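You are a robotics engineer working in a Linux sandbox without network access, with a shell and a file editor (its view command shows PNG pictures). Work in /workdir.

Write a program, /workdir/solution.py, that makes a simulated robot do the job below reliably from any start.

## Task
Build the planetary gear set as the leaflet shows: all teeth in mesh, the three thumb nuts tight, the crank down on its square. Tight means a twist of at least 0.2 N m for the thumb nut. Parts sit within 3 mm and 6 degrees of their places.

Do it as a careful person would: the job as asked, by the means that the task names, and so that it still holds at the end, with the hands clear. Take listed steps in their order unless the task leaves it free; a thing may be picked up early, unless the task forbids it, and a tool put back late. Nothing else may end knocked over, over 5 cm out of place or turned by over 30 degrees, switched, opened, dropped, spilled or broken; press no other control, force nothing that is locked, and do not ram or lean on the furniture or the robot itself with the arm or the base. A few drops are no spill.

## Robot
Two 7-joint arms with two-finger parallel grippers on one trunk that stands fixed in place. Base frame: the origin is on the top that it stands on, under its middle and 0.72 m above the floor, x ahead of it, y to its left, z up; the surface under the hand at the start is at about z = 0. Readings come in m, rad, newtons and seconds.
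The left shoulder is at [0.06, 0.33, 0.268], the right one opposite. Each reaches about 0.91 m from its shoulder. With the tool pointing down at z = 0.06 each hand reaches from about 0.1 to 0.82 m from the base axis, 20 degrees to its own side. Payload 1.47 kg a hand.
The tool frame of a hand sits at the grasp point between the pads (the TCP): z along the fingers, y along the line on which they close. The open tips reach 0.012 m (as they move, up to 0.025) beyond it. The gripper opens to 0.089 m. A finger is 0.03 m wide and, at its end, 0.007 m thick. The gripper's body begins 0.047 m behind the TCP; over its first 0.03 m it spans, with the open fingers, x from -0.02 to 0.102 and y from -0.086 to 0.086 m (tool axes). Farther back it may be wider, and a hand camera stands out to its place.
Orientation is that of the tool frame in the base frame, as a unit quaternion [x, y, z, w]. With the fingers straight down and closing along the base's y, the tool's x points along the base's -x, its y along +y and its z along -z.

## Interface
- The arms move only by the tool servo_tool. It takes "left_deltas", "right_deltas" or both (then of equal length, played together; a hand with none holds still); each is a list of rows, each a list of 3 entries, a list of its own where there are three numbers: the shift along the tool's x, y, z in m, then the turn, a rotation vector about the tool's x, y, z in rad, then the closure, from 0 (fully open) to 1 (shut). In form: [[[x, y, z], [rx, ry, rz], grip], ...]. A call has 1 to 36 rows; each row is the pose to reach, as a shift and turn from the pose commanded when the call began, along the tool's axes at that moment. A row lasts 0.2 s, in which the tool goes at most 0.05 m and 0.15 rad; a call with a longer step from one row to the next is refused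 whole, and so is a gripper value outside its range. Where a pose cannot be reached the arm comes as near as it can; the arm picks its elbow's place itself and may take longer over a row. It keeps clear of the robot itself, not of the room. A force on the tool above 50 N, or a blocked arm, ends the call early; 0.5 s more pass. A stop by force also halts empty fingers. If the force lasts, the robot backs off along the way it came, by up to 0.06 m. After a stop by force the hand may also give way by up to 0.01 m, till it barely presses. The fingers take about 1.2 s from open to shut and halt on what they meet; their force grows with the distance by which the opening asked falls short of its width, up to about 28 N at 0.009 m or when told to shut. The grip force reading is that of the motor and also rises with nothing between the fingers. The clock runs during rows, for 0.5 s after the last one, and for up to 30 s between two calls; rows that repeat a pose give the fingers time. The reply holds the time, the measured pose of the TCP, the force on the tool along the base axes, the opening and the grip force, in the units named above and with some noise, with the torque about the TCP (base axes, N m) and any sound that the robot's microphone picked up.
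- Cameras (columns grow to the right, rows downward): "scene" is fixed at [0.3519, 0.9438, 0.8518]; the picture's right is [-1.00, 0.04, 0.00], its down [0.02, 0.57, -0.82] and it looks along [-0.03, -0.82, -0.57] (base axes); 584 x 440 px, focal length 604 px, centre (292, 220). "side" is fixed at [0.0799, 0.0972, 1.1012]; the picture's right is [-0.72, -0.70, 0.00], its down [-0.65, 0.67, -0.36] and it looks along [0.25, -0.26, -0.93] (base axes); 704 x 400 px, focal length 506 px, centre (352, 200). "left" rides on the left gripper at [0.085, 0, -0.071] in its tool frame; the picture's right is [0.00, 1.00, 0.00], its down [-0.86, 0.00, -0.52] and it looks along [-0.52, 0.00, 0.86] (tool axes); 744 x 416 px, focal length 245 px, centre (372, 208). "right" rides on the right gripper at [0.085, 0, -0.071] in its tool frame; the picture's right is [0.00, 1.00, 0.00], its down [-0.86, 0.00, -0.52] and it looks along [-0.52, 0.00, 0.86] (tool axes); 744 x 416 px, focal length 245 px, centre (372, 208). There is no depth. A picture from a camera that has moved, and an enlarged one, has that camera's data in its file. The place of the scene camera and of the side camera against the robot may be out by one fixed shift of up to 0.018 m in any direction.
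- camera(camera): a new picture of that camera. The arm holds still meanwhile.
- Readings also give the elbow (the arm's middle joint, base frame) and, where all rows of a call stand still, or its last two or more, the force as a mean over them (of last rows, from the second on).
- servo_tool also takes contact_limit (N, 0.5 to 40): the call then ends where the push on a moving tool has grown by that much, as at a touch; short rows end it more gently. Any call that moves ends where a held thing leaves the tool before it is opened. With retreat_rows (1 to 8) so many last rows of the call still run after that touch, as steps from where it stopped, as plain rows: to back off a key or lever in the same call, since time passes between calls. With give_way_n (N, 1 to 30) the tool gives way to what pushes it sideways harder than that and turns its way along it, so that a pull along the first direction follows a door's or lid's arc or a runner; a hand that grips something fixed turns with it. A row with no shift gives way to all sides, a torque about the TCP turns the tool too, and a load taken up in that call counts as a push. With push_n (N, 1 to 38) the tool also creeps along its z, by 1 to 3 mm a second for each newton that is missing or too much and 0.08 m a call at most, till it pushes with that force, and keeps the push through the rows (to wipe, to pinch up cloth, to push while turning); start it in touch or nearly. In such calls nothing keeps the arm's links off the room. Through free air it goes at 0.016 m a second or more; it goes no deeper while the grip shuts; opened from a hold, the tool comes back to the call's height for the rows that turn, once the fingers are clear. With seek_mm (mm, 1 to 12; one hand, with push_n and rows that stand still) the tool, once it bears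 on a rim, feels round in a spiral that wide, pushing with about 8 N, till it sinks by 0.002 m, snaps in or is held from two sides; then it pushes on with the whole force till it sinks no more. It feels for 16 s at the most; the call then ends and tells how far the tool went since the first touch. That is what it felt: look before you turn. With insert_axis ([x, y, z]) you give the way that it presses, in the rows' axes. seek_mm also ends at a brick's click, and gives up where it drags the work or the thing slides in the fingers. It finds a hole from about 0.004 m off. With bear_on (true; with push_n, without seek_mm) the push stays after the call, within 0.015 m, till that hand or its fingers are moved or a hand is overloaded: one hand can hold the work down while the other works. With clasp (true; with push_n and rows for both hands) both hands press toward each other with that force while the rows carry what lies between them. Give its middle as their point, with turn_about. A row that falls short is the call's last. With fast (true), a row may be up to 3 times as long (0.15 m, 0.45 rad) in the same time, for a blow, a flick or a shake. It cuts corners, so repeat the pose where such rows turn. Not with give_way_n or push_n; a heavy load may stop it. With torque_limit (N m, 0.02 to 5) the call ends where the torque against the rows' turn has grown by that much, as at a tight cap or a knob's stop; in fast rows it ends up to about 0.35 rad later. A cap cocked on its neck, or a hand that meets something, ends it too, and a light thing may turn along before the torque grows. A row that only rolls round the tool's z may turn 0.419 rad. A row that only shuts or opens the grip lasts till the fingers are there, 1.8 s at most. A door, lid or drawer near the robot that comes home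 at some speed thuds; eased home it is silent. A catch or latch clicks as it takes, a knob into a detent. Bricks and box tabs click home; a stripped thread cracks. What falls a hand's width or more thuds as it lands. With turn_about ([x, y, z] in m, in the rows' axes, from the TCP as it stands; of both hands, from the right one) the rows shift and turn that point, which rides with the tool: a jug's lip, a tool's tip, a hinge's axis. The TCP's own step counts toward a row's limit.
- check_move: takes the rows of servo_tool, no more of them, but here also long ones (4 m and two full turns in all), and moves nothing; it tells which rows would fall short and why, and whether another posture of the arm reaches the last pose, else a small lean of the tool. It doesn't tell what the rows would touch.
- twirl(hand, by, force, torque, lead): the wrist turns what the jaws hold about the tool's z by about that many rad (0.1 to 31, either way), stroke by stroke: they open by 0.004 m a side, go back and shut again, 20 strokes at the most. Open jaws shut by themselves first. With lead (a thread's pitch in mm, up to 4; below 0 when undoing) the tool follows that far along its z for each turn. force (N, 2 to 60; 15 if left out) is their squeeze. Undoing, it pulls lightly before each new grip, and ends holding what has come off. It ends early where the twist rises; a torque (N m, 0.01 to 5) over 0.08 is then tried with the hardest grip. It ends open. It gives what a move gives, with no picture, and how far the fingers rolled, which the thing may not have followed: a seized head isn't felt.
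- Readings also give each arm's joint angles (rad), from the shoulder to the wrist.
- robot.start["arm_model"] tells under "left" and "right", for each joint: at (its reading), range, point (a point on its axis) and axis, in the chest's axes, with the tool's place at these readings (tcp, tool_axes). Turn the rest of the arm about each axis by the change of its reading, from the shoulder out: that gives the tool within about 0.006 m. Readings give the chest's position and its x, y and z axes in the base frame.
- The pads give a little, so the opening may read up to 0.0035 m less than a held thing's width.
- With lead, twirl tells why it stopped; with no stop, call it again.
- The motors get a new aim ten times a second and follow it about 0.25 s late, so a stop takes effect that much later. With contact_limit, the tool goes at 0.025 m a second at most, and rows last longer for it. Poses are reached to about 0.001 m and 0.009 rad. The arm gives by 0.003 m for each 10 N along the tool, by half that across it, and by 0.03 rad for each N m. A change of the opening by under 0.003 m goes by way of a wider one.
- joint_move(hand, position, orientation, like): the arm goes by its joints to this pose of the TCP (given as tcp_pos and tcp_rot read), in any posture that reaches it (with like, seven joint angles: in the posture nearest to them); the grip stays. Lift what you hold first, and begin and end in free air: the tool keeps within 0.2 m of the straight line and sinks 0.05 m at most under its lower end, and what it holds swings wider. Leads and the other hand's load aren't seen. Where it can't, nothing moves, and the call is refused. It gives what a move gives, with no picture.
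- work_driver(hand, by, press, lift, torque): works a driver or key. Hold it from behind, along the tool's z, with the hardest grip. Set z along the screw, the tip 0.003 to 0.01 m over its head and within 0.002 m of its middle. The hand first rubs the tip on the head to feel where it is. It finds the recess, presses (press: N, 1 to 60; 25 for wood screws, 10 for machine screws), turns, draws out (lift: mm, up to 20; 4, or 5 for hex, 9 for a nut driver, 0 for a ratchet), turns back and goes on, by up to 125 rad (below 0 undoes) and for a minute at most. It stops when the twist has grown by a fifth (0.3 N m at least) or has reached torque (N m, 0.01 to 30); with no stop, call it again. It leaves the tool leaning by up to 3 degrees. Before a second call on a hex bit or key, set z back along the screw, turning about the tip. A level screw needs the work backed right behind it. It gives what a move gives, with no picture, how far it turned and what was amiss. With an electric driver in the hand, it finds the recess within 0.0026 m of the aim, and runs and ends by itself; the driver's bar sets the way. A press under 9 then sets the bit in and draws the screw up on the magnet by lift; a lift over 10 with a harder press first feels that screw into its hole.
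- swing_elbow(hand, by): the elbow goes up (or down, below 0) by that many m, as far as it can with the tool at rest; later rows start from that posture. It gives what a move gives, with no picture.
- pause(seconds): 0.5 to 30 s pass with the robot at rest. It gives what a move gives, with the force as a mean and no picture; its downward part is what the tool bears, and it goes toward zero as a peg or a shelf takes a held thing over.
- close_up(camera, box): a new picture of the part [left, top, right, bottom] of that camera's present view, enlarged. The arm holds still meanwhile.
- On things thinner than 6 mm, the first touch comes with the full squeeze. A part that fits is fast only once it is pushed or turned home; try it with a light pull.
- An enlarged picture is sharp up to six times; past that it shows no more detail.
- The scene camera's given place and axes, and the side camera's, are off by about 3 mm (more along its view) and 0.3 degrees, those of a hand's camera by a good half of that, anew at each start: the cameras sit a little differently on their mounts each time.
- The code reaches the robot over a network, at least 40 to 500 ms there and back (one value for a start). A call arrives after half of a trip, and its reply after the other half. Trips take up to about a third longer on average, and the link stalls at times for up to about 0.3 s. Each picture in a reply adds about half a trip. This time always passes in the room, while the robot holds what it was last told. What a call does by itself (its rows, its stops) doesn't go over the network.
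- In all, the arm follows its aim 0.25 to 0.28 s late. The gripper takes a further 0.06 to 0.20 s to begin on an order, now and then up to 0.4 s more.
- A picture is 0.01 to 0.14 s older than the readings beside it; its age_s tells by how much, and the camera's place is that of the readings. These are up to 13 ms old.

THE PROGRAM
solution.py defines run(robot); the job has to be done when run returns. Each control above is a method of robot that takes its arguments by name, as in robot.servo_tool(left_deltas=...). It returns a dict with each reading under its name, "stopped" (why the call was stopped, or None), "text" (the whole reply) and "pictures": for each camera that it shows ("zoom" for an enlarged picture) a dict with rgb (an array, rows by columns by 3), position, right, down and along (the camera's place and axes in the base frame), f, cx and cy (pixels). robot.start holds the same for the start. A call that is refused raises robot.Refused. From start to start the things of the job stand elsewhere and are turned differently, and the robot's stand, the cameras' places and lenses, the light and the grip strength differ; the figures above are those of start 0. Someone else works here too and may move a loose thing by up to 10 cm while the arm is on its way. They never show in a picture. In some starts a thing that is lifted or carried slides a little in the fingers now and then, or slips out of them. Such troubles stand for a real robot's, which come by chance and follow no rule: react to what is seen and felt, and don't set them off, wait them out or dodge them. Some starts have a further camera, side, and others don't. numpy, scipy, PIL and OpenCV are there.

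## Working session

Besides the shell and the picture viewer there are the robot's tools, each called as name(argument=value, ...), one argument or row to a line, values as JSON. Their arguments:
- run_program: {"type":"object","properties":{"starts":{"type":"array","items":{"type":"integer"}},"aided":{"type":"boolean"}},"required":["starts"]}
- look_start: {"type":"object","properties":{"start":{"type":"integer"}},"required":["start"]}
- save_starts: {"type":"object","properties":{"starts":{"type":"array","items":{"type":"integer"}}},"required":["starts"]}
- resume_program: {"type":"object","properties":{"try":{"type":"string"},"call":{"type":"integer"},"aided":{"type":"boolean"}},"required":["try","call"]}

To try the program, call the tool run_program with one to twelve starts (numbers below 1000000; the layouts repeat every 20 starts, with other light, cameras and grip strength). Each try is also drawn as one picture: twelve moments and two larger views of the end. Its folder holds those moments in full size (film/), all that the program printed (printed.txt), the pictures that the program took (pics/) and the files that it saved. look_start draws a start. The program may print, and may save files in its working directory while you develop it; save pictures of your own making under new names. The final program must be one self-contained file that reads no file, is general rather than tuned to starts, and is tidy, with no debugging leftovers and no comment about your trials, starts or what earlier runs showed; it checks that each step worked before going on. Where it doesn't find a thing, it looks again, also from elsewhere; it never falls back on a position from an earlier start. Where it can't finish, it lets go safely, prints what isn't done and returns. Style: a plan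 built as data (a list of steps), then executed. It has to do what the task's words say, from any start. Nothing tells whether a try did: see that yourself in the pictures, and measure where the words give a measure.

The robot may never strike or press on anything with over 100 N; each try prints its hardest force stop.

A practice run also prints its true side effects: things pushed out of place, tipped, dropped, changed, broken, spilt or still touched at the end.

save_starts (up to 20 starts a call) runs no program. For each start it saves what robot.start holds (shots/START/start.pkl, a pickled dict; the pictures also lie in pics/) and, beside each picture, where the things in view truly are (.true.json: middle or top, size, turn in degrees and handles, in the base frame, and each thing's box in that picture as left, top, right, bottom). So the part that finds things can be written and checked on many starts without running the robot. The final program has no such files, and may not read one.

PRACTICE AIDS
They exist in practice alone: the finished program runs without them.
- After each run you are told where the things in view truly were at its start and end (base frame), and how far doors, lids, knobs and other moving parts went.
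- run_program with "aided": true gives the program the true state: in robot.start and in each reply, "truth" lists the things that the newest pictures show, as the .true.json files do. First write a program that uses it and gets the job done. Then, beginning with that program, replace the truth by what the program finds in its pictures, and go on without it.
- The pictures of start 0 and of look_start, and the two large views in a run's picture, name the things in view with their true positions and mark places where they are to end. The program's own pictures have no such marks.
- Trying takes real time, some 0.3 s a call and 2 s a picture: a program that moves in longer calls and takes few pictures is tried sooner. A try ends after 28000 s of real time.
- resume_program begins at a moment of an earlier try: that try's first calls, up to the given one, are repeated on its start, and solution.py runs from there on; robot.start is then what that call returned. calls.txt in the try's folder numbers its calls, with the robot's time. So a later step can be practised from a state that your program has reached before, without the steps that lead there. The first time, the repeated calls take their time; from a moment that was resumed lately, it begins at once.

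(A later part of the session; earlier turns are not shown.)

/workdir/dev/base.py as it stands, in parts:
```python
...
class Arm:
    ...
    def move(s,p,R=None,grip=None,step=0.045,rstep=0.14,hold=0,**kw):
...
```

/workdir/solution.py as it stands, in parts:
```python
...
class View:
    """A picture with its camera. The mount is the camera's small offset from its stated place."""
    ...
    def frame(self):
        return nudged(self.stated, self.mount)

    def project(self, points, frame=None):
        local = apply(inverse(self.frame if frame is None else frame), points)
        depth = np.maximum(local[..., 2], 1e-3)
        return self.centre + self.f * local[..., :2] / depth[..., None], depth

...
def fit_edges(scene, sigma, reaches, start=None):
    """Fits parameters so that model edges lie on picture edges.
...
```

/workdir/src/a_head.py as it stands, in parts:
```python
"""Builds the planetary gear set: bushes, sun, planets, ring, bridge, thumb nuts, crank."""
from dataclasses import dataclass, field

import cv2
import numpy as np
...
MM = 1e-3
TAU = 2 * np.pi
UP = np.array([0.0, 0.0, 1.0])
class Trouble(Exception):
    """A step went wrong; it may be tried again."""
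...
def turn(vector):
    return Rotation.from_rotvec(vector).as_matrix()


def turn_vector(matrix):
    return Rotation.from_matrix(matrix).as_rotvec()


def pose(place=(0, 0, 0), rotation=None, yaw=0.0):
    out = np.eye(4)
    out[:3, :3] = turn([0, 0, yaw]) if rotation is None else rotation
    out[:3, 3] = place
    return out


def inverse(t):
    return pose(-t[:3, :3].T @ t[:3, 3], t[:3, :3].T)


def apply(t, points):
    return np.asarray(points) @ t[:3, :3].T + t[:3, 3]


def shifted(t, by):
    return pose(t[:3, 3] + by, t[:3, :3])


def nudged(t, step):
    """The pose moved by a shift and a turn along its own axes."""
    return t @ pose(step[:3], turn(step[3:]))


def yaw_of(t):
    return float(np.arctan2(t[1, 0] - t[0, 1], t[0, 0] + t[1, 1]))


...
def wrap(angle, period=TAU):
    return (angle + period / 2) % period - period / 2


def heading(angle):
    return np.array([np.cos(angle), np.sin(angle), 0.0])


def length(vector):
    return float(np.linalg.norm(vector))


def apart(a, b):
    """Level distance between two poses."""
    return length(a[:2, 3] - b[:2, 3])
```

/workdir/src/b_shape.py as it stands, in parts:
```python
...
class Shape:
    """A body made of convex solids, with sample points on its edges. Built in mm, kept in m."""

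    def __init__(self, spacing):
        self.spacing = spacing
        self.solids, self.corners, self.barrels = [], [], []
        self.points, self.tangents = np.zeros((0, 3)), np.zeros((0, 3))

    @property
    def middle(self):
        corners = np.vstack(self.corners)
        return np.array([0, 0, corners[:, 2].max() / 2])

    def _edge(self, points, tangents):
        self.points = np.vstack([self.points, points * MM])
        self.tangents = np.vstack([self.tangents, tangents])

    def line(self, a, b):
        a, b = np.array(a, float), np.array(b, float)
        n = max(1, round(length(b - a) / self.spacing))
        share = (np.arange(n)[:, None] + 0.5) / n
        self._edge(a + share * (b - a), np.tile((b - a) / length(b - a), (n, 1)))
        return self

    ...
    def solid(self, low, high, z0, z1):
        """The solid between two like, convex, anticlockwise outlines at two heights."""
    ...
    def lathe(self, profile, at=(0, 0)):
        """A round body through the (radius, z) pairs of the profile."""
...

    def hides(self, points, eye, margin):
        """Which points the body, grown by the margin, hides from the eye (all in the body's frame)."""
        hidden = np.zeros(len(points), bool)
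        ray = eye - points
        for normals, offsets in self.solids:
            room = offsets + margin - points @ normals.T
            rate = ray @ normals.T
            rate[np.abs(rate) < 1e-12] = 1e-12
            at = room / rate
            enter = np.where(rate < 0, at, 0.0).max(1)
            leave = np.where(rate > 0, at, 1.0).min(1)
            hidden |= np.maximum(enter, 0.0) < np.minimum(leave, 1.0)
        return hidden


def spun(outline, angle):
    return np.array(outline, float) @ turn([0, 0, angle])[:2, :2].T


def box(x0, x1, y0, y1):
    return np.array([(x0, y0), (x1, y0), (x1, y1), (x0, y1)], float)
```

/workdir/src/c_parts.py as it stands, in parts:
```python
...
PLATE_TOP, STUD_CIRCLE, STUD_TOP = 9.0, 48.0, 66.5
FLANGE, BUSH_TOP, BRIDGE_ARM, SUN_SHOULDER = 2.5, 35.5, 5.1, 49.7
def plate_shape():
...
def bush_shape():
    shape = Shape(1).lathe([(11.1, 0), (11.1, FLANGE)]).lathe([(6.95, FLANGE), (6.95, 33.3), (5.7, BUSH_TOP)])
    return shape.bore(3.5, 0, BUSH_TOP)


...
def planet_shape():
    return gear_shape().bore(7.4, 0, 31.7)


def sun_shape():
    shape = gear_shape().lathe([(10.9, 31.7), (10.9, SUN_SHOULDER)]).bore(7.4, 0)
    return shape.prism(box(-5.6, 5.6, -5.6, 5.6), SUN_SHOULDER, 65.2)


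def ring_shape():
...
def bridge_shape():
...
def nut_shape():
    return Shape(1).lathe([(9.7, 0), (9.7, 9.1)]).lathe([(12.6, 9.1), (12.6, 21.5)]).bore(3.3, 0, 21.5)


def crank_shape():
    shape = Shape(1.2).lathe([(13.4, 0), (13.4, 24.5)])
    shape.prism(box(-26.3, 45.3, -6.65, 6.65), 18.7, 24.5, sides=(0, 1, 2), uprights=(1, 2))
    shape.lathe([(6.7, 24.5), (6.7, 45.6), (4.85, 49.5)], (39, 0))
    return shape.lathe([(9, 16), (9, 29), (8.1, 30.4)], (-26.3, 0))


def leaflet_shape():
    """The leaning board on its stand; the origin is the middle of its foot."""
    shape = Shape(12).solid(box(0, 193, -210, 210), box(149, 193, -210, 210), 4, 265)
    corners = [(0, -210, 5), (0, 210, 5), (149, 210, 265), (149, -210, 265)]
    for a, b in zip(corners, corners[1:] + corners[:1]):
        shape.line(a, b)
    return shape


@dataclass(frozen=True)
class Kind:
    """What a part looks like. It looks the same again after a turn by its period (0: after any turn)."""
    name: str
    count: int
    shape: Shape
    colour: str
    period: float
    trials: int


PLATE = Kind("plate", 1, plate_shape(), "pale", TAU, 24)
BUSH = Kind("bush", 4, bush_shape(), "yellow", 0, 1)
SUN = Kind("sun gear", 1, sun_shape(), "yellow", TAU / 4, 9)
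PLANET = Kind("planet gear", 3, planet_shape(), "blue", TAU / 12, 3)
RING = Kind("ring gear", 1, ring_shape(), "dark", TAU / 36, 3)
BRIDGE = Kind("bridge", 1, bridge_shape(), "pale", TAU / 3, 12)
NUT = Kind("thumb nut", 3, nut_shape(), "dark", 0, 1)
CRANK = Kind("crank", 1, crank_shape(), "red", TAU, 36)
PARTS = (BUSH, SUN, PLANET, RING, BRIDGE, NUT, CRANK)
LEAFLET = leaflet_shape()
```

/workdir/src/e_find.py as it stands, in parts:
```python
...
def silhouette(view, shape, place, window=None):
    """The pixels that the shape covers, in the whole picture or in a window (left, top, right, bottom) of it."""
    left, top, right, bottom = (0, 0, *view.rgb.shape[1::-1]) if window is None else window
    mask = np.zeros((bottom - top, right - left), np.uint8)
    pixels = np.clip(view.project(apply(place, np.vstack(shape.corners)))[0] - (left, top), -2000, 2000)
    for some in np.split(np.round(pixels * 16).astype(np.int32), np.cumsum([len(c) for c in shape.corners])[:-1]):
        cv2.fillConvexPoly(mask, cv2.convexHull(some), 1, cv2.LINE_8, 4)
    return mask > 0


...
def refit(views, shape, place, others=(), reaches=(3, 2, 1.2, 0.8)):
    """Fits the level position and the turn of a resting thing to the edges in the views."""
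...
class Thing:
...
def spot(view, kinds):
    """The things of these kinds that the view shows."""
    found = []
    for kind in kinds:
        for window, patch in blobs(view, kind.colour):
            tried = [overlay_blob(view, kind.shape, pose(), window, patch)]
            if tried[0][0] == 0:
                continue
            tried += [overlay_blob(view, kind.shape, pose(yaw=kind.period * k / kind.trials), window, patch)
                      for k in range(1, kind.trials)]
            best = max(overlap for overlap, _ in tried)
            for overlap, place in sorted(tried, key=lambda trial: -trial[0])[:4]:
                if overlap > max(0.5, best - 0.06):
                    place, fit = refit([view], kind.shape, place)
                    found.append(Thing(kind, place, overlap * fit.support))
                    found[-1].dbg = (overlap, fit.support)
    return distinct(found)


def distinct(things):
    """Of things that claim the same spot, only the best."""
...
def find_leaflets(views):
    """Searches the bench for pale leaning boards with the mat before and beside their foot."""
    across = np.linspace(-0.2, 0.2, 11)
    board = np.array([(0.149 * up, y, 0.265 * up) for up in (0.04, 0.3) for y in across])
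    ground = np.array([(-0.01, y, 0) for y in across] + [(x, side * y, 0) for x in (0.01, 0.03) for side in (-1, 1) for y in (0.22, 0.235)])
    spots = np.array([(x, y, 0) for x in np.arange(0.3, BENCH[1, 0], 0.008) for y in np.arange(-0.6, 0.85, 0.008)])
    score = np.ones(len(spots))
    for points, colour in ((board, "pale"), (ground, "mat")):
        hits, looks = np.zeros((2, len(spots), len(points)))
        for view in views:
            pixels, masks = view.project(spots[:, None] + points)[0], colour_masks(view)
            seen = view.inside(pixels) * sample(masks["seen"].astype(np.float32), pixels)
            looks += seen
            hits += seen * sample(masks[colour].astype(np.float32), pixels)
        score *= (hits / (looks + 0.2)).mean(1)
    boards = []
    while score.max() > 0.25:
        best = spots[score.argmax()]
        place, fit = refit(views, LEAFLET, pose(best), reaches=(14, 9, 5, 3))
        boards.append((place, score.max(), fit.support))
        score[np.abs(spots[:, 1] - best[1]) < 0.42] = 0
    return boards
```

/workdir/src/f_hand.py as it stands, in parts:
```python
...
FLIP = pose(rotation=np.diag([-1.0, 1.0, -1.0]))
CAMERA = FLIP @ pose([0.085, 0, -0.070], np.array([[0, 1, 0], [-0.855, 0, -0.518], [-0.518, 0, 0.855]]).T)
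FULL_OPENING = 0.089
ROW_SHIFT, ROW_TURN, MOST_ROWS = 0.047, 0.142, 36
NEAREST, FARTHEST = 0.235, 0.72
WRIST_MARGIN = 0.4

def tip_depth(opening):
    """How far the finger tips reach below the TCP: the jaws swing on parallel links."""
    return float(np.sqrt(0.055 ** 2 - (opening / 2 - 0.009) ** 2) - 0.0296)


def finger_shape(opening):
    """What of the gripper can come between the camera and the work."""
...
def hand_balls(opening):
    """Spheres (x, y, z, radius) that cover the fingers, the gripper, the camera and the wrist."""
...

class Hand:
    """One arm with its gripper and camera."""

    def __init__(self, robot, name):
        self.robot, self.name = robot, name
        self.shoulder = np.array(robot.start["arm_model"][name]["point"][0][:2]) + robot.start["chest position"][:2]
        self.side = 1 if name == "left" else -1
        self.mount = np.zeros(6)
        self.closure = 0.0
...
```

```bash
cd /workdir; python3 - <<'EOF'
p='src/a_head.py'; s=open(p).read()
s=s.replace("from dataclasses import dataclass, field\n","from dataclasses import dataclass\nfrom functools import cached_property\n")
s+='''LOG = open("log.txt", "w")  #DEV
np.set_printoptions(precision=2, suppress=True, linewidth=200)  #DEV
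def note(*a): print(*[round(float(x), 3) if isinstance(x, (float, np.floating)) else x for x in a], file=LOG, flush=True)  #DEV
def six(t): return np.r_[t[:3, 3] * 1000, np.degrees(turn_vector(t[:3, :3] @ turn(-UP * yaw_of(t)))[:2]), np.degrees(yaw_of(t))]  #DEV
'''
open(p,'w').write(s)
p='src/b_shape.py'; s=open(p).read()
a=s.index('    def hides('); b=s.index('def spun(')
s=s[:a]+'''    @cached_property
    def faces(self):
        """All normals and offsets, and where each solid's faces begin."""
        normals, offsets = zip(*self.solids)
        return np.vstack(normals), np.concatenate(offsets), np.cumsum([0, *map(len, offsets)])[:-1]

    @cached_property
    def vertices(self):
        return np.vstack(self.corners)

    @cached_property
    def middle(self):
        return UP * self.vertices[:, 2].max() / 2

    @cached_property
    def radius(self):
        return float(np.linalg.norm(self.vertices - self.middle, axis=1).max())

    def gap(self, points):
        """How far, at the least, each point is from the body; below zero inside it."""
        normals, offsets, starts = self.faces
        gaps = np.linalg.norm(points - self.middle, axis=1) - self.radius
        near = gaps < 0.08
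        if near.any():
            gaps[near] = np.maximum.reduceat(points[near] @ normals.T - offsets, starts, axis=1).min(1)
        return gaps

    def hides(self, points, eye, margin):
        """Which points the body, grown by the margin, hides from the eye (all in the body's frame)."""
        normals, offsets, starts = self.faces
        ray = eye - points
        nearest = np.clip(((self.middle - points) * ray).sum(1) / (ray * ray).sum(1), 0, 1)
        hidden = np.linalg.norm(points + nearest[:, None] * ray - self.middle, axis=1) < self.radius + margin
        if hidden.any():
            rate = (ray[hidden] @ normals.T).astype(np.float32) + 1e-12
            at = (offsets + margin - points[hidden] @ normals.T).astype(np.float32) / rate
            enter = np.maximum.reduceat(np.where(rate < 0, at, 0), starts, axis=1)
            leave = np.minimum.reduceat(np.where(rate > 0, at, 1), starts, axis=1)
            hidden[hidden] = (enter < leave).any(1)
        return hidden


'''+s[b:]
a=s.index('    @property\n    def middle'); b=s.index('    def _edge(')
s=s[:a]+s[b:]
s=s.replace("def __init__(self, spacing):\n        self.spacing = spacing","def __init__(self, spacing, berth=1.5):\n        self.spacing, self.berth = spacing, berth * MM")
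open(p,'w').write(s)

p='src/c_parts.py'; s=open(p).read()
s=s.replace("Shape(12).solid(box(0, 193","Shape(12, berth=12).solid(box(0, 193")
s=s[:s.index('@dataclass')]+'''@dataclass(frozen=True)
class Grip:
    """Where a part is pinched: its width there, the height of the finger tips, and the (x, y, yaw) choices."""
    width: float
    tips: float
    choices: tuple = tuple((0, 0, TAU * k / 24) for k in range(24))


@dataclass(frozen=True)
class Kind:
    """A sort of part. It looks the same again after a turn by its period (0: after any turn)."""
    name: str
    count: int
    shape: Shape
    colour: str
    period: float
    trials: int
    grip: Grip = None


RING_WALL = tuple((*spun((78.2, 0), gap), gap + side) for gap in np.arange(0.5, 36, 2) * TAU / 36 for side in (-TAU / 4, TAU / 4))
PLATE = Kind("plate", 1, plate_shape(), "pale", TAU, 24)
BUSH = Kind("bush", 4, bush_shape(), "yellow", 0, 1, Grip(13.9, 10))
SUN = Kind("sun gear", 1, sun_shape(), "yellow", TAU / 4, 9, Grip(21.8, 34))
PLANET = Kind("planet gear", 3, planet_shape(), "blue", TAU / 12, 3, Grip(27.6, 19.7))
RING = Kind("ring gear", 1, ring_shape(), "dark", TAU / 36, 3, Grip(18, 3.5, RING_WALL))
BRIDGE = Kind("bridge", 1, bridge_shape(), "pale", TAU / 3, 12, Grip(38, 7))
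NUT = Kind("thumb nut", 3, nut_shape(), "dark", 0, 1, Grip(25, 10))
CRANK = Kind("crank", 1, crank_shape(), "red", TAU, 36, Grip(26.8, 8, ((0, 0, 0), (0, 0, TAU / 2))))
PARTS = (BUSH, SUN, PLANET, RING, BRIDGE, NUT, CRANK)
LEAFLET = leaflet_shape()
ARM_FOOT = Shape(50).lathe([(62, 0), (62, 14)]).lathe([(52, 14), (52, 340)])
SHOULDER = Shape(50).lathe([(95, 180), (95, 360)])
POST = Shape(50).lathe([(52, 0), (52, 100)]).lathe([(25, 100), (25, 300)], (-15, 0))


'''
open(p,'w').write(s)

p='src/e_find.py'; s=open(p).read()
s=s.replace("np.vstack(shape.corners)))[0]","shape.vertices))[0]")
s=s.replace("                    found[-1].dbg = (overlap, fit.support)\n","                    found[-1].dbg = (overlap, fit.support)  #DEV\n")
s=s.replace('''        place, fit = refit(views, LEAFLET, pose(best), reaches=(14, 9, 5, 3))
        boards.append((place, score.max(), fit.support))
''','''        boards.append(refit(views, LEAFLET, pose(best), reaches=(14, 9, 5, 3))[0])
''')
open(p,'w').write(s+"\n\n")

p='src/f_hand.py'; s=open(p).read()
a=s.index('class Hand:')
s=s[:a].replace("NEAREST, FARTHEST = 0.235, 0.72\nWRIST_MARGIN = 0.4","WRIST, NEAREST, FARTHEST, ROLL_MARGIN = 0.25, 0.19, 0.71, 0.4")+'''def line(start, goal, step=ROW_SHIFT, swivel=ROW_TURN):
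    """Evenly spaced poses from after the start up to the goal."""
    change = inverse(start) @ goal
    motion = np.r_[change[:3, 3], turn_vector(change[:3, :3])]
    n = int(np.ceil(max(1, length(motion[:3]) / step, length(motion[3:]) / swivel)))
    return [nudged(start, motion * k / n) for k in range(1, n + 1)]


class Hand:
    """One arm with its gripper and camera, and the part that it holds."""

    def __init__(self, robot, name):
        self.robot, self.name, self.reply = robot, name, robot.start
        self.shoulder = np.array(robot.start["arm_model"][name]["point"][0][:2]) + robot.start["chest position"][:2]
        self.side = 1 if name == "left" else -1
        self.mount, self.plate = np.zeros(6), None
        self.closure, self.load, self.parked = 0.0, None, False

    def reading(self, name):
        return self.reply[f"{self.name}_{name}"]

    @property
    def now(self):
        return pose(self.reading("tcp_pos"), Rotation.from_quat(self.reading("tcp_rot")).as_matrix()) @ FLIP

    @property
    def opening(self):
        return self.reading("opening")

    def balls(self):
        """Spheres that cover the hand and what it holds."""
        if self.load is None:
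            return hand_balls(self.opening)
        points = apply(self.load.place, self.load.kind.shape.vertices[::7])
        return np.vstack([hand_balls(self.opening), np.c_[points, np.zeros(len(points))]])

    def polar(self, place):
        """The wrist's reach and bearing from the shoulder, the height, the roll (within 0 to TAU) and the lean."""
        out = place[:2, 3] + WRIST * place[:2, 2] - self.shoulder
        bearing, yaw = np.arctan2(out[1], out[0]), yaw_of(place)
        lean = turn_vector(turn(-UP * yaw) @ place[:3, :3])[:2]
        return np.array([length(out), bearing, place[2, 3], (yaw - bearing) % TAU, *lean])

    def from_polar(self, reach, bearing, z, roll, lean_x=0.0, lean_y=0.0):
        rotation = turn(UP * (roll + bearing)) @ turn([lean_x, lean_y, 0])
        return pose([*(self.shoulder + reach * heading(bearing)[:2] - WRIST * rotation[:2, 2]), z], rotation)

    def strain(self, place):
        """Zero for an easy pose, about one at the edge of what the arm can do, infinite beyond."""
        reach, _, _, roll = self.polar(place)[:4]
        if not (NEAREST <= reach <= FARTHEST and ROLL_MARGIN <= roll <= TAU - ROLL_MARGIN):
            return np.inf
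        return max(0.0, (0.27 - reach) / 0.08, (reach - 0.63) / 0.08) + (abs(roll - np.pi) / (np.pi - ROLL_MARGIN)) ** 4

    def rows_to(self, places):
        back = inverse(self.now @ FLIP)
        steps = [back @ place @ FLIP for place in places]
        return [[step[:3, 3].tolist(), turn_vector(step[:3, :3]).tolist(), self.closure] for step in steps]

    def can_follow(self, places):
        rows = self.rows_to(places[::-1][::1 + len(places) // MOST_ROWS][::-1])
        try:
            return "fall short" not in self.robot.check_move(**{f"{self.name}_deltas": rows})["text"]
        except self.robot.Refused:
            return False

    def servo(self, rows, **options):
        self.reply = self.robot.servo_tool(**{f"{self.name}_deltas": rows}, **options)
        if self.reply["stopped"]: note("      stop:", self.reply["stopped"][:150], six(self.now), self.reading("force"), self.opening)  #DEV
        if "sound" in self.reply: note("      SOUND", self.reply["sound"])  #DEV
        return self.reply["stopped"]

    def follow(self, places, **options):
        """Runs through the poses; returns why it stopped, or None."""
        while places:
            places = [step for a, b in zip([self.now, *places], places) for step in line(a, b, 0.049, 0.148)]
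            some, places = places[:MOST_ROWS], places[MOST_ROWS:]
            stopped = self.servo(self.rows_to(some), **options)
            if stopped:
                return stopped
            miss = inverse(self.now) @ some[-1]
            if length(miss[:3, 3]) > 0.012 or length(turn_vector(miss[:3, :3])) > 0.05:
                note("      fell short", six(miss), self.reading("joint angles"), self.reply["text"][:300])  #DEV
                return "the arm fell short"
        return None

    def go(self, goal, step=ROW_SHIFT, **options):
        return self.follow(line(self.now, goal, step), **options)

    def settle(self, goal, point, tolerance):
        """Corrects the pose till that point of the hand is, seen from above, close enough to where the goal has it."""
        for _ in range(4):
            if length((apply(self.now, point) - apply(goal, point)) * [1, 1, 0.4]) < tolerance or self.go(goal):
                break

    def aim_jaws(self, opening):
        """The jaws go to this opening during the next move."""
        self.closure = float(np.clip(1 - opening / FULL_OPENING, 0, 1))

    def set_jaws(self, opening):
        self.aim_jaws(opening)
        self.servo([[[0, 0, 0], [0, 0, 0], self.closure]])

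    def swing(self, polars):
        """Poses along straight lines in polar coordinates."""
        places = []
        for a, b in zip(polars, polars[1:]):
            rough = [self.from_polar(*polar) for polar in np.linspace(a, b, 5)]
            rows = 4 * max(len(line(p, q, ROW_SHIFT / 8, ROW_TURN / 8)) for p, q in zip(rough, rough[1:])) // 8 + 1
            places += [self.from_polar(*polar) for polar in np.linspace(a, b, rows + 1)[1:]]
        return places

    def routes(self, goal, height):
        """Ways to the goal at no less than that height: direct, out in front of the shoulder, or higher up."""
        start = self.now
        a, b = self.polar(start), self.polar(goal)
        wrist = np.pi + self.side * self.reading("joint angles")[6]
        a[3] = wrist + wrap(a[3] - wrist)
        for extra in (0.0, 0.06, 0.2):
            first, last = (np.r_[end[:2], max(end[2], height + extra), end[3:]] for end in (a, b))
            rise, sink = [a] * bool(first[2] > a[2] + MM), [b] * bool(last[2] > b[2] + MM)
            yield self.swing([*rise, first, last, *sink])
            for reach in (0.5, 0.38):
                by = [np.r_[min(reach, max(0.3, end[0])), np.clip(end[1], -1, 1), end[2:]] for end in (first, last)]
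                yield self.swing([*rise, first, *by, last, *sink])

    def look(self, points=None):
        """A picture of the whole view, or enlarged around these points."""
        if points is None:
            picture = self.robot.camera(camera=self.name)["pictures"][self.name]
        else:
            whole = self.robot.start["pictures"][self.name]
            size = np.array(whole["rgb"].shape[1::-1], float)
            pixels = np.clip(View(whole).project(points, self.now @ CAMERA)[0], 0, size)
            low, high = pixels.min(0) - 10, pixels.max(0) + 10
            half = size * np.clip(((high - low) / size).max(), 1 / 6, 0.99) / 2
            middle = np.clip((low + high) / 2, half, size - half)
            window = [round(float(edge), 1) for edge in (*(middle - half), *(middle + half))]
            picture = self.robot.close_up(camera=self.name, box=window)["pictures"]["zoom"]
        return View(picture, self.mount, [(finger_shape(self.opening), self.now)])


'''
open(p,'w').write(s)
EOF
cat > src/g_plan.py <<'EOF'
# ---------------------------------------------------------------- the plan

STUDS = tuple(tuple(spun((STUD_CIRCLE, 0), k * TAU / 3)) for k in range(3))
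GEAR_SEAT = PLATE_TOP + FLANGE
BUSH_END = PLATE_TOP + BUSH_TOP
SQUARE_FOOT = GEAR_SEAT + SUN_SHOULDER
SQUARE_TOP = GEAR_SEAT + 65.2


def yaws(built, kind):
    return [(np.arctan2(thing.place[1, 3], thing.place[0, 3]), yaw_of(thing.place)) for thing in built if thing.kind is kind]


def any_way(built, at):
    return 0.0, 0.0


def into_sun(built, at):
    """The turn, and its period, at which a planet's teeth fall into the sun's gaps."""
    return 2 * np.arctan2(at[1], at[0]) - yaws(built, SUN)[0][1] + TAU / 24, TAU / 12


def over_planets(built, at):
    """The turn at which the ring's teeth fall into the gaps of all planets."""
    wanted = [way + wrap(yaw - way, TAU / 12) / 3 + TAU / 72 for way, yaw in yaws(built, PLANET)]
    spread = wrap(np.array(wanted) - wanted[0], TAU / 36)
    return wanted[0] + (spread.min() + spread.max()) / 2, TAU / 36


def over_studs(built, at):
    return 0.0, TAU / 3


def on_square(built, at):
    return yaws(built, SUN)[0][1], TAU / 4


@dataclass(frozen=True)
class Step:
    """One part to fit: where on the plate, at which heights its underside first meets its guide and ends (mm)."""
    name: str
    kind: Kind
    at: tuple
    entry: float
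    seat: float
    turned: object = any_way
    screwed: bool = False


PLAN = [
    Step("bush on the middle pin", BUSH, (0, 0), 41.5, PLATE_TOP),
    *(Step(f"bush on stud {k + 1}", BUSH, at, STUD_TOP, PLATE_TOP) for k, at in enumerate(STUDS)),
    Step("sun gear on the middle bush", SUN, (0, 0), BUSH_END, GEAR_SEAT),
    *(Step(f"planet gear {k + 1} in mesh", PLANET, at, BUSH_END, GEAR_SEAT, into_sun) for k, at in enumerate(STUDS)),
    Step("ring gear in mesh", RING, (0, 0), GEAR_SEAT + 18, PLATE_TOP, over_planets),
    Step("bridge on the studs", BRIDGE, (0, 0), STUD_TOP, BUSH_END, over_studs),
    *(Step(f"thumb nut {k + 1} tight", NUT, at, STUD_TOP, BUSH_END + BRIDGE_ARM, screwed=True) for k, at in enumerate(STUDS)),
    Step("crank down on the square", CRANK, (0, 0), SQUARE_TOP, SQUARE_FOOT, on_square),
]


EOF
cat > src/h_build.py <<'EOF'
# ---------------------------------------------------------------- the work

CRUISE, HIGH = 0.09, 0.35
SLACK = 0.018
PINCH = 0.007
LOOKOUTS = (("right", 0.37, -0.44), ("right", 0.37, -0.18), ("right", 0.37, 0.1), ("left", 0.37, 0.25), ("left", 0.37, -0.12))


def pinch_point(width):
    """The point between the pads, in the hand's frame, that is brought to a part's grip."""
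    return UP * (PINCH - tip_depth(width))


def grasps(thing, lean):
    """Poses of the hand that pinch the thing, leaning by that much about the line of the jaws."""
    grip = thing.kind.grip
    height = grip.tips * MM + PINCH * np.cos(lean) + 0.009 * abs(np.sin(lean))
    back = pose(rotation=turn([0, lean, 0])) @ pose(-pinch_point(grip.width * MM))
    return [thing.place @ pose([x * MM, y * MM, height], yaw=yaw) @ back for x, y, yaw in grip.choices]


def backed(place, by):
    return place @ pose(UP * by)


class Builder:
    """Knows where everything is and carries out the steps. Built things are kept in the plate's frame."""

    def __init__(self, robot):
        self.robot = robot
        self.hands = {name: Hand(robot, name) for name in ("left", "right")}
        self.plate, self.leaflets, self.loose, self.built = None, [], [], []

    # ---- room to move

    def bodies(self, hand, *without):
        """(shape, pose) of all that stands on the bench."""
        bodies = [(POST, pose()), *((LEAFLET, place) for place in self.leaflets)]
        for other in self.hands.values():
            bodies += [(shape, pose([*other.shoulder, 0])) for shape in (ARM_FOOT, SHOULDER)[:1 if other is hand else 2]]
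        bodies += [(thing.kind.shape, thing.place) for thing in self.loose if thing not in without]
        if self.plate is not None:
            plate = self.plate if hand.plate is None else hand.plate
            bodies += [(PLATE.shape, plate)] * (PLATE not in without)
            bodies += [(thing.kind.shape, plate @ thing.place) for thing in self.built if thing not in without]
        return bodies

    def room(self, hand, places, balls, *without):
        """By how much the spheres keep clear of everything at these poses, beyond each thing's berth."""
        points = np.vstack([apply(place, balls[:, :3]) for place in places])
        radii = np.tile(balls[:, 3], len(places))
        return min((shape.gap(apply(inverse(place), points)) - radii).min() - shape.berth
                   for shape, place in self.bodies(hand, *without))

    def way(self, hand, goal, then=(), height=CRUISE):
        """A clear route to the goal that the arm can follow, and the poses after it too; or None."""
        balls = hand.balls()
        sag = max((place[2, 3] - apply(place, balls[:, :3])[:, 2] + balls[:, 3]).max() for place in (hand.now, goal))
        needed = min(0.002, self.room(hand, [hand.now, goal], balls) - MM)
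        clear = (route for route in hand.routes(goal, height + sag) if self.room(hand, route, balls) > needed)
        return next((route for _, route in zip(range(3), clear) if hand.can_follow([*route, *then])), None)

    def travel(self, hand, goal, route=None, height=CRUISE):
        route = route or self.way(hand, goal, height=height)
        if route is None:
            raise Trouble("there is no clear way")
        self.require(hand, hand.follow(route))

    def require(self, hand, stopped):
        if stopped:
            raise Trouble(stopped)

    def park(self, hand):
        if not hand.parked:
            if hand.now[2, 3] < HIGH - 0.05:
                self.travel(hand, hand.from_polar(0.4, -0.5 * hand.side, HIGH, np.clip(hand.polar(hand.now)[3], 1.5, TAU - 1.5)))
            self.travel(hand, hand.from_polar(0.47, 1.3 * hand.side, HIGH + 0.03, np.pi - hand.side), height=HIGH - 0.03)
            hand.parked = True

    def take_turn(self, hand):
        """Puts the other hand aside and brings this one in over the bench."""
        for other in self.hands.values():
            if other is not hand:
                self.park(other)
        if hand.parked:
            hand.parked = False
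            self.travel(hand, hand.from_polar(0.36, -0.2 * hand.side, HIGH, np.pi), height=HIGH - 0.03)

    # ---- looking

    def survey(self):
        """Looks over the whole bench and finds the leaflets, the plate and the loose parts."""
        views = []
        for name, x, y in LOOKOUTS:
            hand = self.hands[name]
            self.take_turn(hand)
            self.travel(hand, pose([x, y, HIGH], yaw=hand.side * TAU / 4), height=HIGH - 0.03)
            views.append(hand.look())
        self.leaflets = find_leaflets(views)
        found = distinct([thing for view in views for thing in spot(self.screened(view), (PLATE, *PARTS))])
        plates = [thing for thing in found if thing.kind is PLATE]
        if not plates:
            raise Trouble("the plate was not found")
        self.plate = plates[0].place
        self.loose = [thing for kind in PARTS for thing in [thing for thing in found if thing.kind is kind][:kind.count]]
        note("leaflets", *map(six, self.leaflets), "plate", six(self.plate))  #DEV
        for thing in self.loose: note("   ", thing.kind.name, six(thing.place), thing.merit)  #DEV

    def screened(self, view):
        """The view, told to disregard the leaflets, whose pictures show parts too."""
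        view.blocks += [(LEAFLET, place) for place in self.leaflets]
        view.masks = None
        return view

    def calibrate(self, hand):
        """Looks at the plate from three sides to learn where this hand's camera sits and where it finds the plate."""
        views, bearing = [], hand.polar(self.plate)[1]
        for roll in sorted((1.2, np.pi, TAU - 1.2), reverse=bool(hand.polar(hand.now)[3] > np.pi)):
            self.travel(hand, pose(self.plate[:3, 3] + UP * 0.16, yaw=bearing + roll))
            views.append(hand.look(apply(self.plate, PLATE.shape.vertices)))
        others = self.bodies(hand, PLATE)

        def moved(values):
            return nudged(self.plate, np.r_[values[6:8], 0, 0, 0, values[8]])

        fit = fit_edges(lambda values: [(view, nudged(view.stated, values[:6]), PLATE.shape, moved(values), others) for view in views],
                        [2 * MM] * 3 + [0.004] * 3 + [5 * MM] * 2 + [0.03], (6, 4, 2.5, 1.5, 1, 0.7))
        note("calibrate", hand.name, fit.values * 1000, fit.support, fit.count)  #DEV
        if fit.support < 0.4:
            raise Trouble("the plate could not be measured")
        hand.mount, hand.plate = fit.values[:6], moved(fit.values)
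        self.plate = hand.plate

    # ---- picking up

    def choices(self, hand, thing, leans):
        """The grasps that this hand has room for, best first, each with its cost."""
        balls, found = hand_balls(thing.kind.grip.width * MM + SLACK), []
        for lean in leans:
            for grasp in grasps(thing, lean):
                cost = hand.strain(grasp) + hand.strain(backed(grasp, 0.08)) + 3 * abs(lean)
                if cost < np.inf and (apply(grasp, balls[:, :3])[:, 2] - balls[:, 3]).min() > 0:
                    room = self.room(hand, [backed(grasp, by) for by in (0, 0.015, 0.035, 0.06, 0.09)], balls, thing)
                    if room > 0:
                        found.append((cost + 2 * max(0.0, 1 - room / 0.015), grasp))
        return sorted(found, key=lambda choice: choice[0])

    def approach(self, thing):
        """Brings a hand over the thing; returns the hand and its grasp."""
        for leans in ((0.0,), (-0.35, 0.35, -0.6, 0.6, 0.87)):
            offers = [(hand, self.choices(hand, thing, leans)) for hand in self.hands.values()]
            for hand, choices in sorted((offer for offer in offers if offer[1]), key=lambda offer: offer[1][0][0] + 0.7 * offer[0].parked):
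                self.take_turn(hand)
                if hand.plate is None:
                    self.calibrate(hand)
                for cost, grasp in choices[:30]:
                    hover = backed(grasp, max(0.06, CRUISE + 0.015 - grasp[2, 3]) / max(0.8, grasp[2, 2]))
                    route = self.way(hand, hover, line(hover, grasp))
                    if route:
                        note("   approach", hand.name, six(grasp), cost, len(route))  #DEV
                        hand.aim_jaws(FULL_OPENING if len(leans) == 1 else thing.kind.grip.width * MM + SLACK)
                        self.travel(hand, hover, route)
                        return hand, grasp
        raise Trouble(f"no hand can get at the {thing.kind.name}")

    def pick(self, thing):
        kind, width = thing.kind, thing.kind.grip.width * MM
        hand, grasp = self.approach(thing)
        seen = [other for other in spot(self.screened(hand.look()), [kind]) if other.merit > 0.3 and apart(other.place, thing.place) < 0.015]
        if not seen:
            raise Trouble(f"the {kind.name} is no longer there")
        thing.place = seen[0].place
        note("   seen", six(thing.place), seen[0].dbg)  #DEV
        lean = hand.polar(grasp)[5]
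        grasp = self.nearest_grasp(thing, lean, grasp)
        above = backed(grasp, 2 * kind.shape.middle[2] - kind.grip.tips * MM + 0.008 if kind is not SUN else 0.025)
        hand.aim_jaws(width + SLACK)
        self.require(hand, hand.go(above))
        view = hand.look(apply(thing.place, kind.shape.vertices))
        thing.place, fit = refit([view], kind.shape, thing.place, self.bodies(hand, thing), (2.5, 1.5, 1, 0.6))
        note("   close", six(thing.place), fit.values * 1000, fit.support, fit.count)  #DEV
        if fit.support < 0.35:
            raise Trouble(f"the {kind.name} has moved")
        grasp = self.nearest_grasp(thing, lean, grasp)
        self.require(hand, hand.go(grasp, 4 * MM, contact_limit=5))
        hand.settle(grasp, pinch_point(width), 0.6 * MM)
        hand.set_jaws(0)
        note("   gripped", six(inverse(grasp) @ hand.now), hand.opening * 1000, hand.reading("force"), hand.reading("grip_force"))  #DEV
        if not -0.005 < hand.opening - width < 0.003:
            raise Trouble(f"the jaws missed the {kind.name}")
        held = inverse(hand.now) @ thing.place
        held[1, 3] = (inverse(grasp) @ thing.place)[1, 3]
        self.loose.remove(thing)
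        hand.load = Thing(kind, held)
        self.require(hand, hand.go(backed(hand.now, 0.04), 0.015))
        return hand

    def nearest_grasp(self, thing, lean, wanted):
        if thing.kind.grip.choices is Grip.choices:
            thing = Thing(thing.kind, pose(thing.place[:3, 3], yaw=yaw_of(wanted)))
        return min(grasps(thing, lean), key=lambda grasp: apart(grasp, wanted) + 0.05 * abs(wrap(yaw_of(grasp) - yaw_of(wanted))))

    # ---- fitting

    def seats(self, hand, step):
        """Poses of the hand with its load in the step's place, best first."""
        yaw, period = step.turned(self.built, step.at)
        balls, found = hand_balls(hand.opening + SLACK), []
        for angle in np.arange(yaw, yaw + TAU - 0.01, period or TAU / 24):
            goal = hand.plate @ pose(np.r_[step.at, step.seat] * MM, yaw=angle) @ inverse(hand.load.place)
            twist = abs(hand.polar(goal)[3] - (np.pi if step.screwed else hand.polar(hand.now)[3]))
            cost = hand.strain(goal) + (1 if step.screwed else 0.1) * twist
            if cost < np.inf:
                found.append((cost + 4 * max(0.0, 1 - self.room(hand, [goal], balls) / 0.008), goal))
        return [goal for _, goal in sorted(found, key=lambda choice: choice[0])]

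    def measure(self, hand):
        """Finds, from the same spot, how the load sits in the hand and where the plate is."""
        load, now = hand.load, hand.now
        pivot = pose(pinch_point(hand.opening))
        view = hand.look(apply(now @ load.place, load.kind.shape.vertices))

        def held(values):
            return nudged(pivot, values) @ inverse(pivot) @ load.place

        fit = fit_edges(lambda values: [(view, view.frame, load.kind.shape, now @ held(values), ())],
                        [3 * MM, 0.7 * MM, 3 * MM, 0.03, 0.12, 0.06], (3, 2, 1.2, 0.8, 0.5, 0.4))
        note("   in hand", fit.values[:3] * 1000, np.degrees(fit.values[3:]), fit.support, fit.count, fit.spread * 1000)  #DEV
        if fit.support < 0.35:
            raise Trouble(f"the {load.kind.name} can't be made out in the hand")
        load.place = held(fit.values)
        self.check_plate(hand, hand.look())

    def check_plate(self, hand, view):
        others = self.bodies(hand, PLATE) + ([(hand.load.kind.shape, hand.now @ hand.load.place)] if hand.load else [])

        def moved(values):
            return nudged(hand.plate, np.r_[values[:3], 0, 0, values[3]])

        fit = fit_edges(lambda values: [(view, view.frame, PLATE.shape, moved(values), others)], [1.5 * MM] * 3 + [0.01], (3, 2, 1.2, 0.8))
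        note("   plate", fit.values * 1000, fit.support, fit.count, six(moved(fit.values)))  #DEV
        if fit.support > 0.4:
            hand.plate = moved(fit.values)

    def seat_of(self, hand, step):
        """The pose of the hand that has its load in the step's place with the least turning."""
        yaw, period = step.turned(self.built, step.at)
        present = yaw_of(inverse(hand.plate) @ hand.now @ hand.load.place)
        yaw = present + wrap(yaw - present, period) if period else present
        return hand.plate @ pose(np.r_[step.at, step.seat] * MM, yaw=yaw) @ inverse(hand.load.place)

    def offset(self, hand, step):
        """Where the load's underside is, from the step's place."""
        return apply(inverse(hand.plate) @ hand.now, hand.load.place[:3, 3]) - np.r_[step.at, step.seat] * MM

    def fit_part(self, hand, step):
        for goal in self.seats(hand, step)[:6]:
            hover = shifted(goal, UP * (CRUISE - step.seat * MM))
            route = self.way(hand, hover, line(hover, goal))
            if route:
                self.travel(hand, hover, route)
                break
        else:
            raise Trouble("the hand can't get to the place")
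        for attempt in range(3):
            self.measure(hand)
            goal = self.seat_of(hand, step)
            ready = shifted(goal, UP * (step.entry - step.seat + 3) * MM)
            if ready[2, 3] < hand.now[2, 3] - 0.02:
                self.require(hand, hand.go(shifted(ready, UP * (hand.now[2, 3] - ready[2, 3]))))
            self.require(hand, hand.go(ready, 5 * MM, contact_limit=6))
            hand.settle(ready, hand.load.place[:3, 3], 0.35 * MM)
            note("   ready", self.offset(hand, step) * 1000, six(inverse(goal) @ hand.now)[3:], hand.reading("force"), hand.reading("joint angles"))  #DEV
            hand.go(shifted(goal, -UP * 2.5 * MM), 2 * MM, contact_limit=6)
            left = self.offset(hand, step)
            note("   down", left * 1000, hand.reading("force"), hand.reading("wrist_torque"), hand.opening * 1000)  #DEV
            if step.screwed and left[2] < (step.entry - step.seat - 1) * MM:
                self.tighten(hand, step)
                break
            if left[2] < 1.5 * MM:
                break
            self.require(hand, hand.go(shifted(hand.now, UP * (CRUISE - step.seat * MM - left[2])), 0.01))
        else:
            raise Trouble(f"the {step.kind.name} does not go on")
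        thing = Thing(step.kind, pose(np.r_[step.at, step.seat] * MM, yaw=yaw_of(inverse(hand.plate) @ hand.now @ hand.load.place)))
        hand.set_jaws(step.kind.grip.width * MM + SLACK * 0.6)
        hand.load = None
        self.built.append(thing)
        self.require(hand, hand.go(shifted(hand.now, UP * 0.04), 0.015))
        hand.aim_jaws(FULL_OPENING)
        self.require(hand, hand.go(shifted(hand.now, UP * (0.15 - hand.now[2, 3]))))
        self.inspect(hand)

    def tighten(self, hand, step):
        for _ in range(4):
            hand.reply = self.robot.twirl(hand=hand.name, by=31, lead=1.0, torque=0.3)
            note("   twirl", hand.reply["stopped"], hand.reply["text"][:1200], self.offset(hand, step) * 1000)  #DEV
            if hand.reply["stopped"] or "twist" in hand.reply["text"]:
                break

    def inspect(self, hand):
        """Measures how the built parts stand and are turned."""
        view = hand.look(apply(hand.plate, PLATE.shape.vertices))
        self.check_plate(hand, view)
        for thing in self.built:
            if thing.kind.period or thing is self.built[-1]:
                place, fit = refit([view], thing.kind.shape, hand.plate @ thing.place, self.bodies(hand, thing), (2.5, 1.5, 1, 0.7))
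                note("     built", thing.kind.name, six(inverse(hand.plate) @ place), fit.values * 1000, fit.support, fit.count)  #DEV
                if fit.support > 0.35:
                    thing.place = inverse(hand.plate) @ place

    def carry_out(self, step):
        note("STEP", step.name, max(hand.reply["clock"] for hand in self.hands.values()))  #DEV
        things = [thing for thing in self.loose if thing.kind is step.kind]
        if not things:
            raise Trouble(f"no {step.kind.name} was found")
        active = next(hand for hand in self.hands.values() if not hand.parked)
        self.fit_part(self.pick(min(things, key=lambda thing: active.strain(pose(thing.place[:3, 3], yaw=np.pi)))), step)


def run(robot):
    builder, todo = Builder(robot), list(PLAN)
    try:
        builder.survey()
        while todo:
            builder.carry_out(todo[0])
            todo.pop(0)
    except (Trouble, robot.Refused) as trouble:
        note("TROUBLE", trouble)  #DEV
        print(f"Stopped because {trouble}. Not done: {', '.join(step.name for step in todo)}.")
EOF
cat src/*.py > solution.py; python3 -c "import solution" && rm -f log.txt; wc solution.py
```

```text
 1191  6815 56125 solution.py
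```

run_program(
  starts=[0,5,12,16],
)

```text
start 0: the program ran to its end; ended at 1 s after 3 calls; force stops 0; side effects: none; picture: runs/011_start0/film.png
truly, at the start (base frame, m): flanged bush middle [0.315, 0.0, 0.018], turned -146.0 degrees; flanged bush middle [0.267, 0.155, 0.018], turned 23.0 degrees; flanged bush middle [0.284, 0.046, 0.018], turned 19.0 degrees; flanged bush middle [0.13, -0.012, 0.018], turned 174.0 degrees; sun gear middle [0.581, -0.516, 0.033], turned -31.0 degrees; planet gear middle [0.135, -0.089, 0.016], turned 38.0 degrees; planet gear middle [0.414, -0.49, 0.016], turned 174.0 degrees; planet gear middle [0.34, -0.41, 0.016], turned -79.0 degrees; ring gear middle [0.445, 0.065, 0.012], turned -87.0 degrees; gear bridge middle [0.455, -0.35, 0.008], turned -65.0 degrees; crank middle [0.264, -0.507, 0.025], turned -95.0 degrees; thumb nut middle [0.212, -0.063, 0.011], turned -12.0 degrees; thumb nut middle [0.533, -0.109, 0.011], turned -12.0 degrees; thumb nut middle [0.345, -0.305, 0.011], turned 81.0 degrees; gear set leaflet middle [0.665, -0.14, 0.133], turned -90.0 degrees; lower arm middle [0.311, -0.809, 0.067], turned -90.0 degrees
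truly, at the end (base frame, m): flanged bush middle [0.315, 0.0, 0.018], turned -146.0 degrees; flanged bush middle [0.267, 0.155, 0.018], turned 23.0 degrees; flanged bush middle [0.284, 0.046, 0.018], turned 19.0 degrees; flanged bush middle [0.13, -0.012, 0.018], turned 174.0 degrees; sun gear middle [0.581, -0.516, 0.033], turned -31.0 degrees; planet gear middle [0.135, -0.089, 0.016], turned 38.0 degrees; planet gear middle [0.414, -0.49, 0.016], turned 174.0 degrees; planet gear middle [0.34, -0.41, 0.016], turned -79.0 degrees; ring gear middle [0.445, 0.065, 0.012], turned -87.0 degrees; gear bridge middle [0.455, -0.35, 0.008], turned -65.0 degrees; crank middle [0.264, -0.507, 0.025], turned -95.0 degrees; thumb nut middle [0.212, -0.063, 0.011], turned -12.0 degrees; thumb nut middle [0.533, -0.109, 0.011], turned -12.0 degrees; thumb nut middle [0.345, -0.305, 0.011], turned 81.0 degrees; gear set leaflet middle [0.665, -0.14, 0.133], turned -90.0 degrees; lower arm middle [0.311, -0.809, 0.067], turned -90.0 degrees
Stopped because there is no clear way. Not done: bush on the middle pin, bush on stud 1, bush on stud 2, bush on stud 3, sun gear on the middle bush, planet gear 1 in mesh, planet gear 2 in mesh, planet gear 3 in mesh, ring gear in mesh, bridge on the studs, thumb nut 1 tight, thumb nut 2 tight, thumb nut 3 tight, crank down on the square.

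start 5: the program ran to its end; ended at 0 s after 3 calls; force stops 0; side effects: none; picture: runs/011_start5/film.png
truly, at the start (base frame, m): flanged bush middle [0.22, 0.234, 0.018], turned -19.0 degrees; flanged bush middle [0.241, -0.122, 0.018], turned 60.0 degrees; flanged bush middle [0.27, 0.246, 0.018], turned 51.0 degrees; flanged bush middle [0.273, -0.053, 0.018], turned -52.0 degrees; sun gear middle [0.257, -0.306, 0.033], turned -132.0 degrees; planet gear middle [0.422, -0.535, 0.016], turned -40.0 degrees; planet gear middle [0.147, -0.105, 0.016], turned -27.0 degrees; planet gear middle [0.385, -0.428, 0.016], turned -179.0 degrees; ring gear middle [0.429, 0.052, 0.012], turned 20.0 degrees; gear bridge middle [0.405, -0.307, 0.008], turned 88.0 degrees; crank middle [0.532, -0.486, 0.025], turned -171.0 degrees; thumb nut middle [0.284, 0.009, 0.011], turned 151.0 degrees; thumb nut middle [0.127, 0.106, 0.011], turned 67.0 degrees; thumb nut middle [0.215, 0.02, 0.011], turned -124.0 degrees; scrap tray middle [0.391, 0.335, 0.018], turned -90.0 degrees; gear set leaflet middle [0.665, -0.14, 0.133], turned -90.0 degrees
truly, at the end (base frame, m): flanged bush middle [0.22, 0.234, 0.018], turned -19.0 degrees; flanged bush middle [0.241, -0.122, 0.018], turned 60.0 degrees; flanged bush middle [0.27, 0.246, 0.018], turned 51.0 degrees; flanged bush middle [0.273, -0.053, 0.018], turned -52.0 degrees; sun gear middle [0.257, -0.306, 0.033], turned -132.0 degrees; planet gear middle [0.422, -0.535, 0.016], turned -40.0 degrees; planet gear middle [0.147, -0.105, 0.016], turned -27.0 degrees; planet gear middle [0.385, -0.428, 0.016], turned -179.0 degrees; ring gear middle [0.429, 0.052, 0.012], turned 20.0 degrees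; gear bridge middle [0.405, -0.307, 0.008], turned 88.0 degrees; crank middle [0.532, -0.486, 0.025], turned -171.0 degrees; thumb nut middle [0.284, 0.009, 0.011], turned 151.0 degrees; thumb nut middle [0.127, 0.106, 0.011], turned 67.0 degrees; thumb nut middle [0.215, 0.02, 0.011], turned -124.0 degrees; scrap tray middle [0.391, 0.335, 0.018], turned -90.0 degrees; gear set leaflet middle [0.665, -0.14, 0.133], turned -90.0 degrees
Stopped because there is no clear way. Not done: bush on the middle pin, bush on stud 1, bush on stud 2, bush on stud 3, sun gear on the middle bush, planet gear 1 in mesh, planet gear 2 in mesh, planet gear 3 in mesh, ring gear in mesh, bridge on the studs, thumb nut 1 tight, thumb nut 2 tight, thumb nut 3 tight, crank down on the square.

start 12: the program ran to its end; ended at 9 s after 7 calls; force stops 0; side effects: none; picture: runs/011_start12/film.png
truly, at the start (base frame, m): flanged bush middle [0.239, -0.069, 0.018], turned 60.0 degrees; flanged bush middle [0.115, 0.062, 0.018], turned -54.0 degrees; flanged bush middle [0.136, -0.122, 0.018], turned 67.0 degrees; flanged bush middle [0.278, -0.173, 0.018], turned 156.0 degrees; sun gear middle [0.347, -0.352, 0.033], turned -82.0 degrees; planet gear middle [0.235, -0.323, 0.016], turned -38.0 degrees; planet gear middle [0.247, -0.422, 0.016], turned -127.0 degrees; planet gear middle [0.207, -0.179, 0.016], turned 85.0 degrees; ring gear middle [0.431, 0.075, 0.012], turned -102.0 degrees; gear bridge middle [0.468, -0.346, 0.008], turned -38.0 degrees; crank middle [0.453, -0.476, 0.025], turned -160.0 degrees; thumb nut middle [0.16, 0.151, 0.011], turned -169.0 degrees; thumb nut middle [0.19, -0.005, 0.011], turned -138.0 degrees; thumb nut middle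 [0.369, -0.543, 0.011], turned -58.0 degrees; gear set leaflet middle [0.665, -0.14, 0.133], turned -90.0 degrees; lower arm middle [0.311, -0.809, 0.067], turned -90.0 degrees
truly, at the end (base frame, m): flanged bush middle [0.239, -0.069, 0.018], turned 60.0 degrees; flanged bush middle [0.115, 0.062, 0.018], turned -54.0 degrees; flanged bush middle [0.136, -0.122, 0.018], turned 67.0 degrees; flanged bush middle [0.278, -0.173, 0.018], turned 156.0 degrees; sun gear middle [0.347, -0.352, 0.033], turned -82.0 degrees; planet gear middle [0.235, -0.323, 0.016], turned -38.0 degrees; planet gear middle [0.247, -0.422, 0.016], turned -127.0 degrees; planet gear middle [0.207, -0.179, 0.016], turned 85.0 degrees; ring gear middle [0.431, 0.075, 0.012], turned -102.0 degrees; gear bridge middle [0.468, -0.346, 0.008], turned -38.0 degrees; crank middle [0.453, -0.476, 0.025], turned -160.0 degrees; thumb nut middle [0.16, 0.151, 0.011], turned -169.0 degrees; thumb nut middle [0.19, -0.005, 0.011], turned -138.0 degrees; thumb nut middle [0.369, -0.543, 0.011], turned -58.0 degrees; lower arm middle [0.311, -0.809, 0.067], turned -90.0 degrees
Stopped because there is no clear way. Not done: bush on the middle pin, bush on stud 1, bush on stud 2, bush on stud 3, sun gear on the middle bush, planet gear 1 in mesh, planet gear 2 in mesh, planet gear 3 in mesh, ring gear in mesh, bridge on the studs, thumb nut 1 tight, thumb nut 2 tight, thumb nut 3 tight, crank down on the square.

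start 16: the program ran to its end; ended at 1 s after 3 calls; force stops 0; side effects: none; picture: runs/011_start16/film.png
truly, at the start (base frame, m): flanged bush middle [0.271, 0.272, 0.018], turned -13.0 degrees; flanged bush middle [0.25, 0.189, 0.018], turned -21.0 degrees; flanged bush middle [0.262, 0.081, 0.018], turned 91.0 degrees; flanged bush middle [0.265, 0.133, 0.018], turned -132.0 degrees; sun gear middle [0.226, -0.243, 0.033], turned -131.0 degrees; planet gear middle [0.252, -0.405, 0.016], turned 21.0 degrees; planet gear middle [0.15, -0.106, 0.016], turned -133.0 degrees; planet gear middle [0.515, -0.389, 0.016], turned -6.0 degrees; ring gear middle [0.449, 0.187, 0.012], turned -89.0 degrees; gear bridge middle [0.439, -0.245, 0.008], turned 70.0 degrees; crank middle [0.357, -0.416, 0.025], turned 73.0 degrees; thumb nut middle [0.229, -0.065, 0.011], turned 24.0 degrees; thumb nut middle [0.174, -0.027, 0.011], turned -47.0 degrees; thumb nut middle [0.523, 0.03, 0.011], turned 90.0 degrees; gear set leaflet middle [0.661, -0.019, 0.133], turned -91.0 degrees
truly, at the end (base frame, m): flanged bush middle [0.271, 0.272, 0.018], turned -13.0 degrees; flanged bush middle [0.25, 0.189, 0.018], turned -21.0 degrees; flanged bush middle [0.262, 0.081, 0.018], turned 91.0 degrees; flanged bush middle [0.265, 0.133, 0.018], turned -132.0 degrees; sun gear middle [0.226, -0.243, 0.033], turned -131.0 degrees; planet gear middle [0.252, -0.405, 0.016], turned 21.0 degrees; planet gear middle [0.15, -0.106, 0.016], turned -133.0 degrees; planet gear middle [0.515, -0.389, 0.016], turned -6.0 degrees; ring gear middle [0.449, 0.187, 0.012], turned -89.0 degrees; gear bridge middle [0.439, -0.245, 0.008], turned 70.0 degrees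; crank middle [0.357, -0.416, 0.025], turned 73.0 degrees; thumb nut middle [0.229, -0.065, 0.011], turned 24.0 degrees; thumb nut middle [0.174, -0.027, 0.011], turned -47.0 degrees; thumb nut middle [0.523, 0.03, 0.011], turned 90.0 degrees; gear set leaflet middle [0.661, -0.019, 0.133], turned -91.0 degrees
Stopped because there is no clear way. Not done: bush on the middle pin, bush on stud 1, bush on stud 2, bush on stud 3, sun gear on the middle bush, planet gear 1 in mesh, planet gear 2 in mesh, planet gear 3 in mesh, ring gear in mesh, bridge on the studs, thumb nut 1 tight, thumb nut 2 tight, thumb nut 3 tight, crank down on the square.
```

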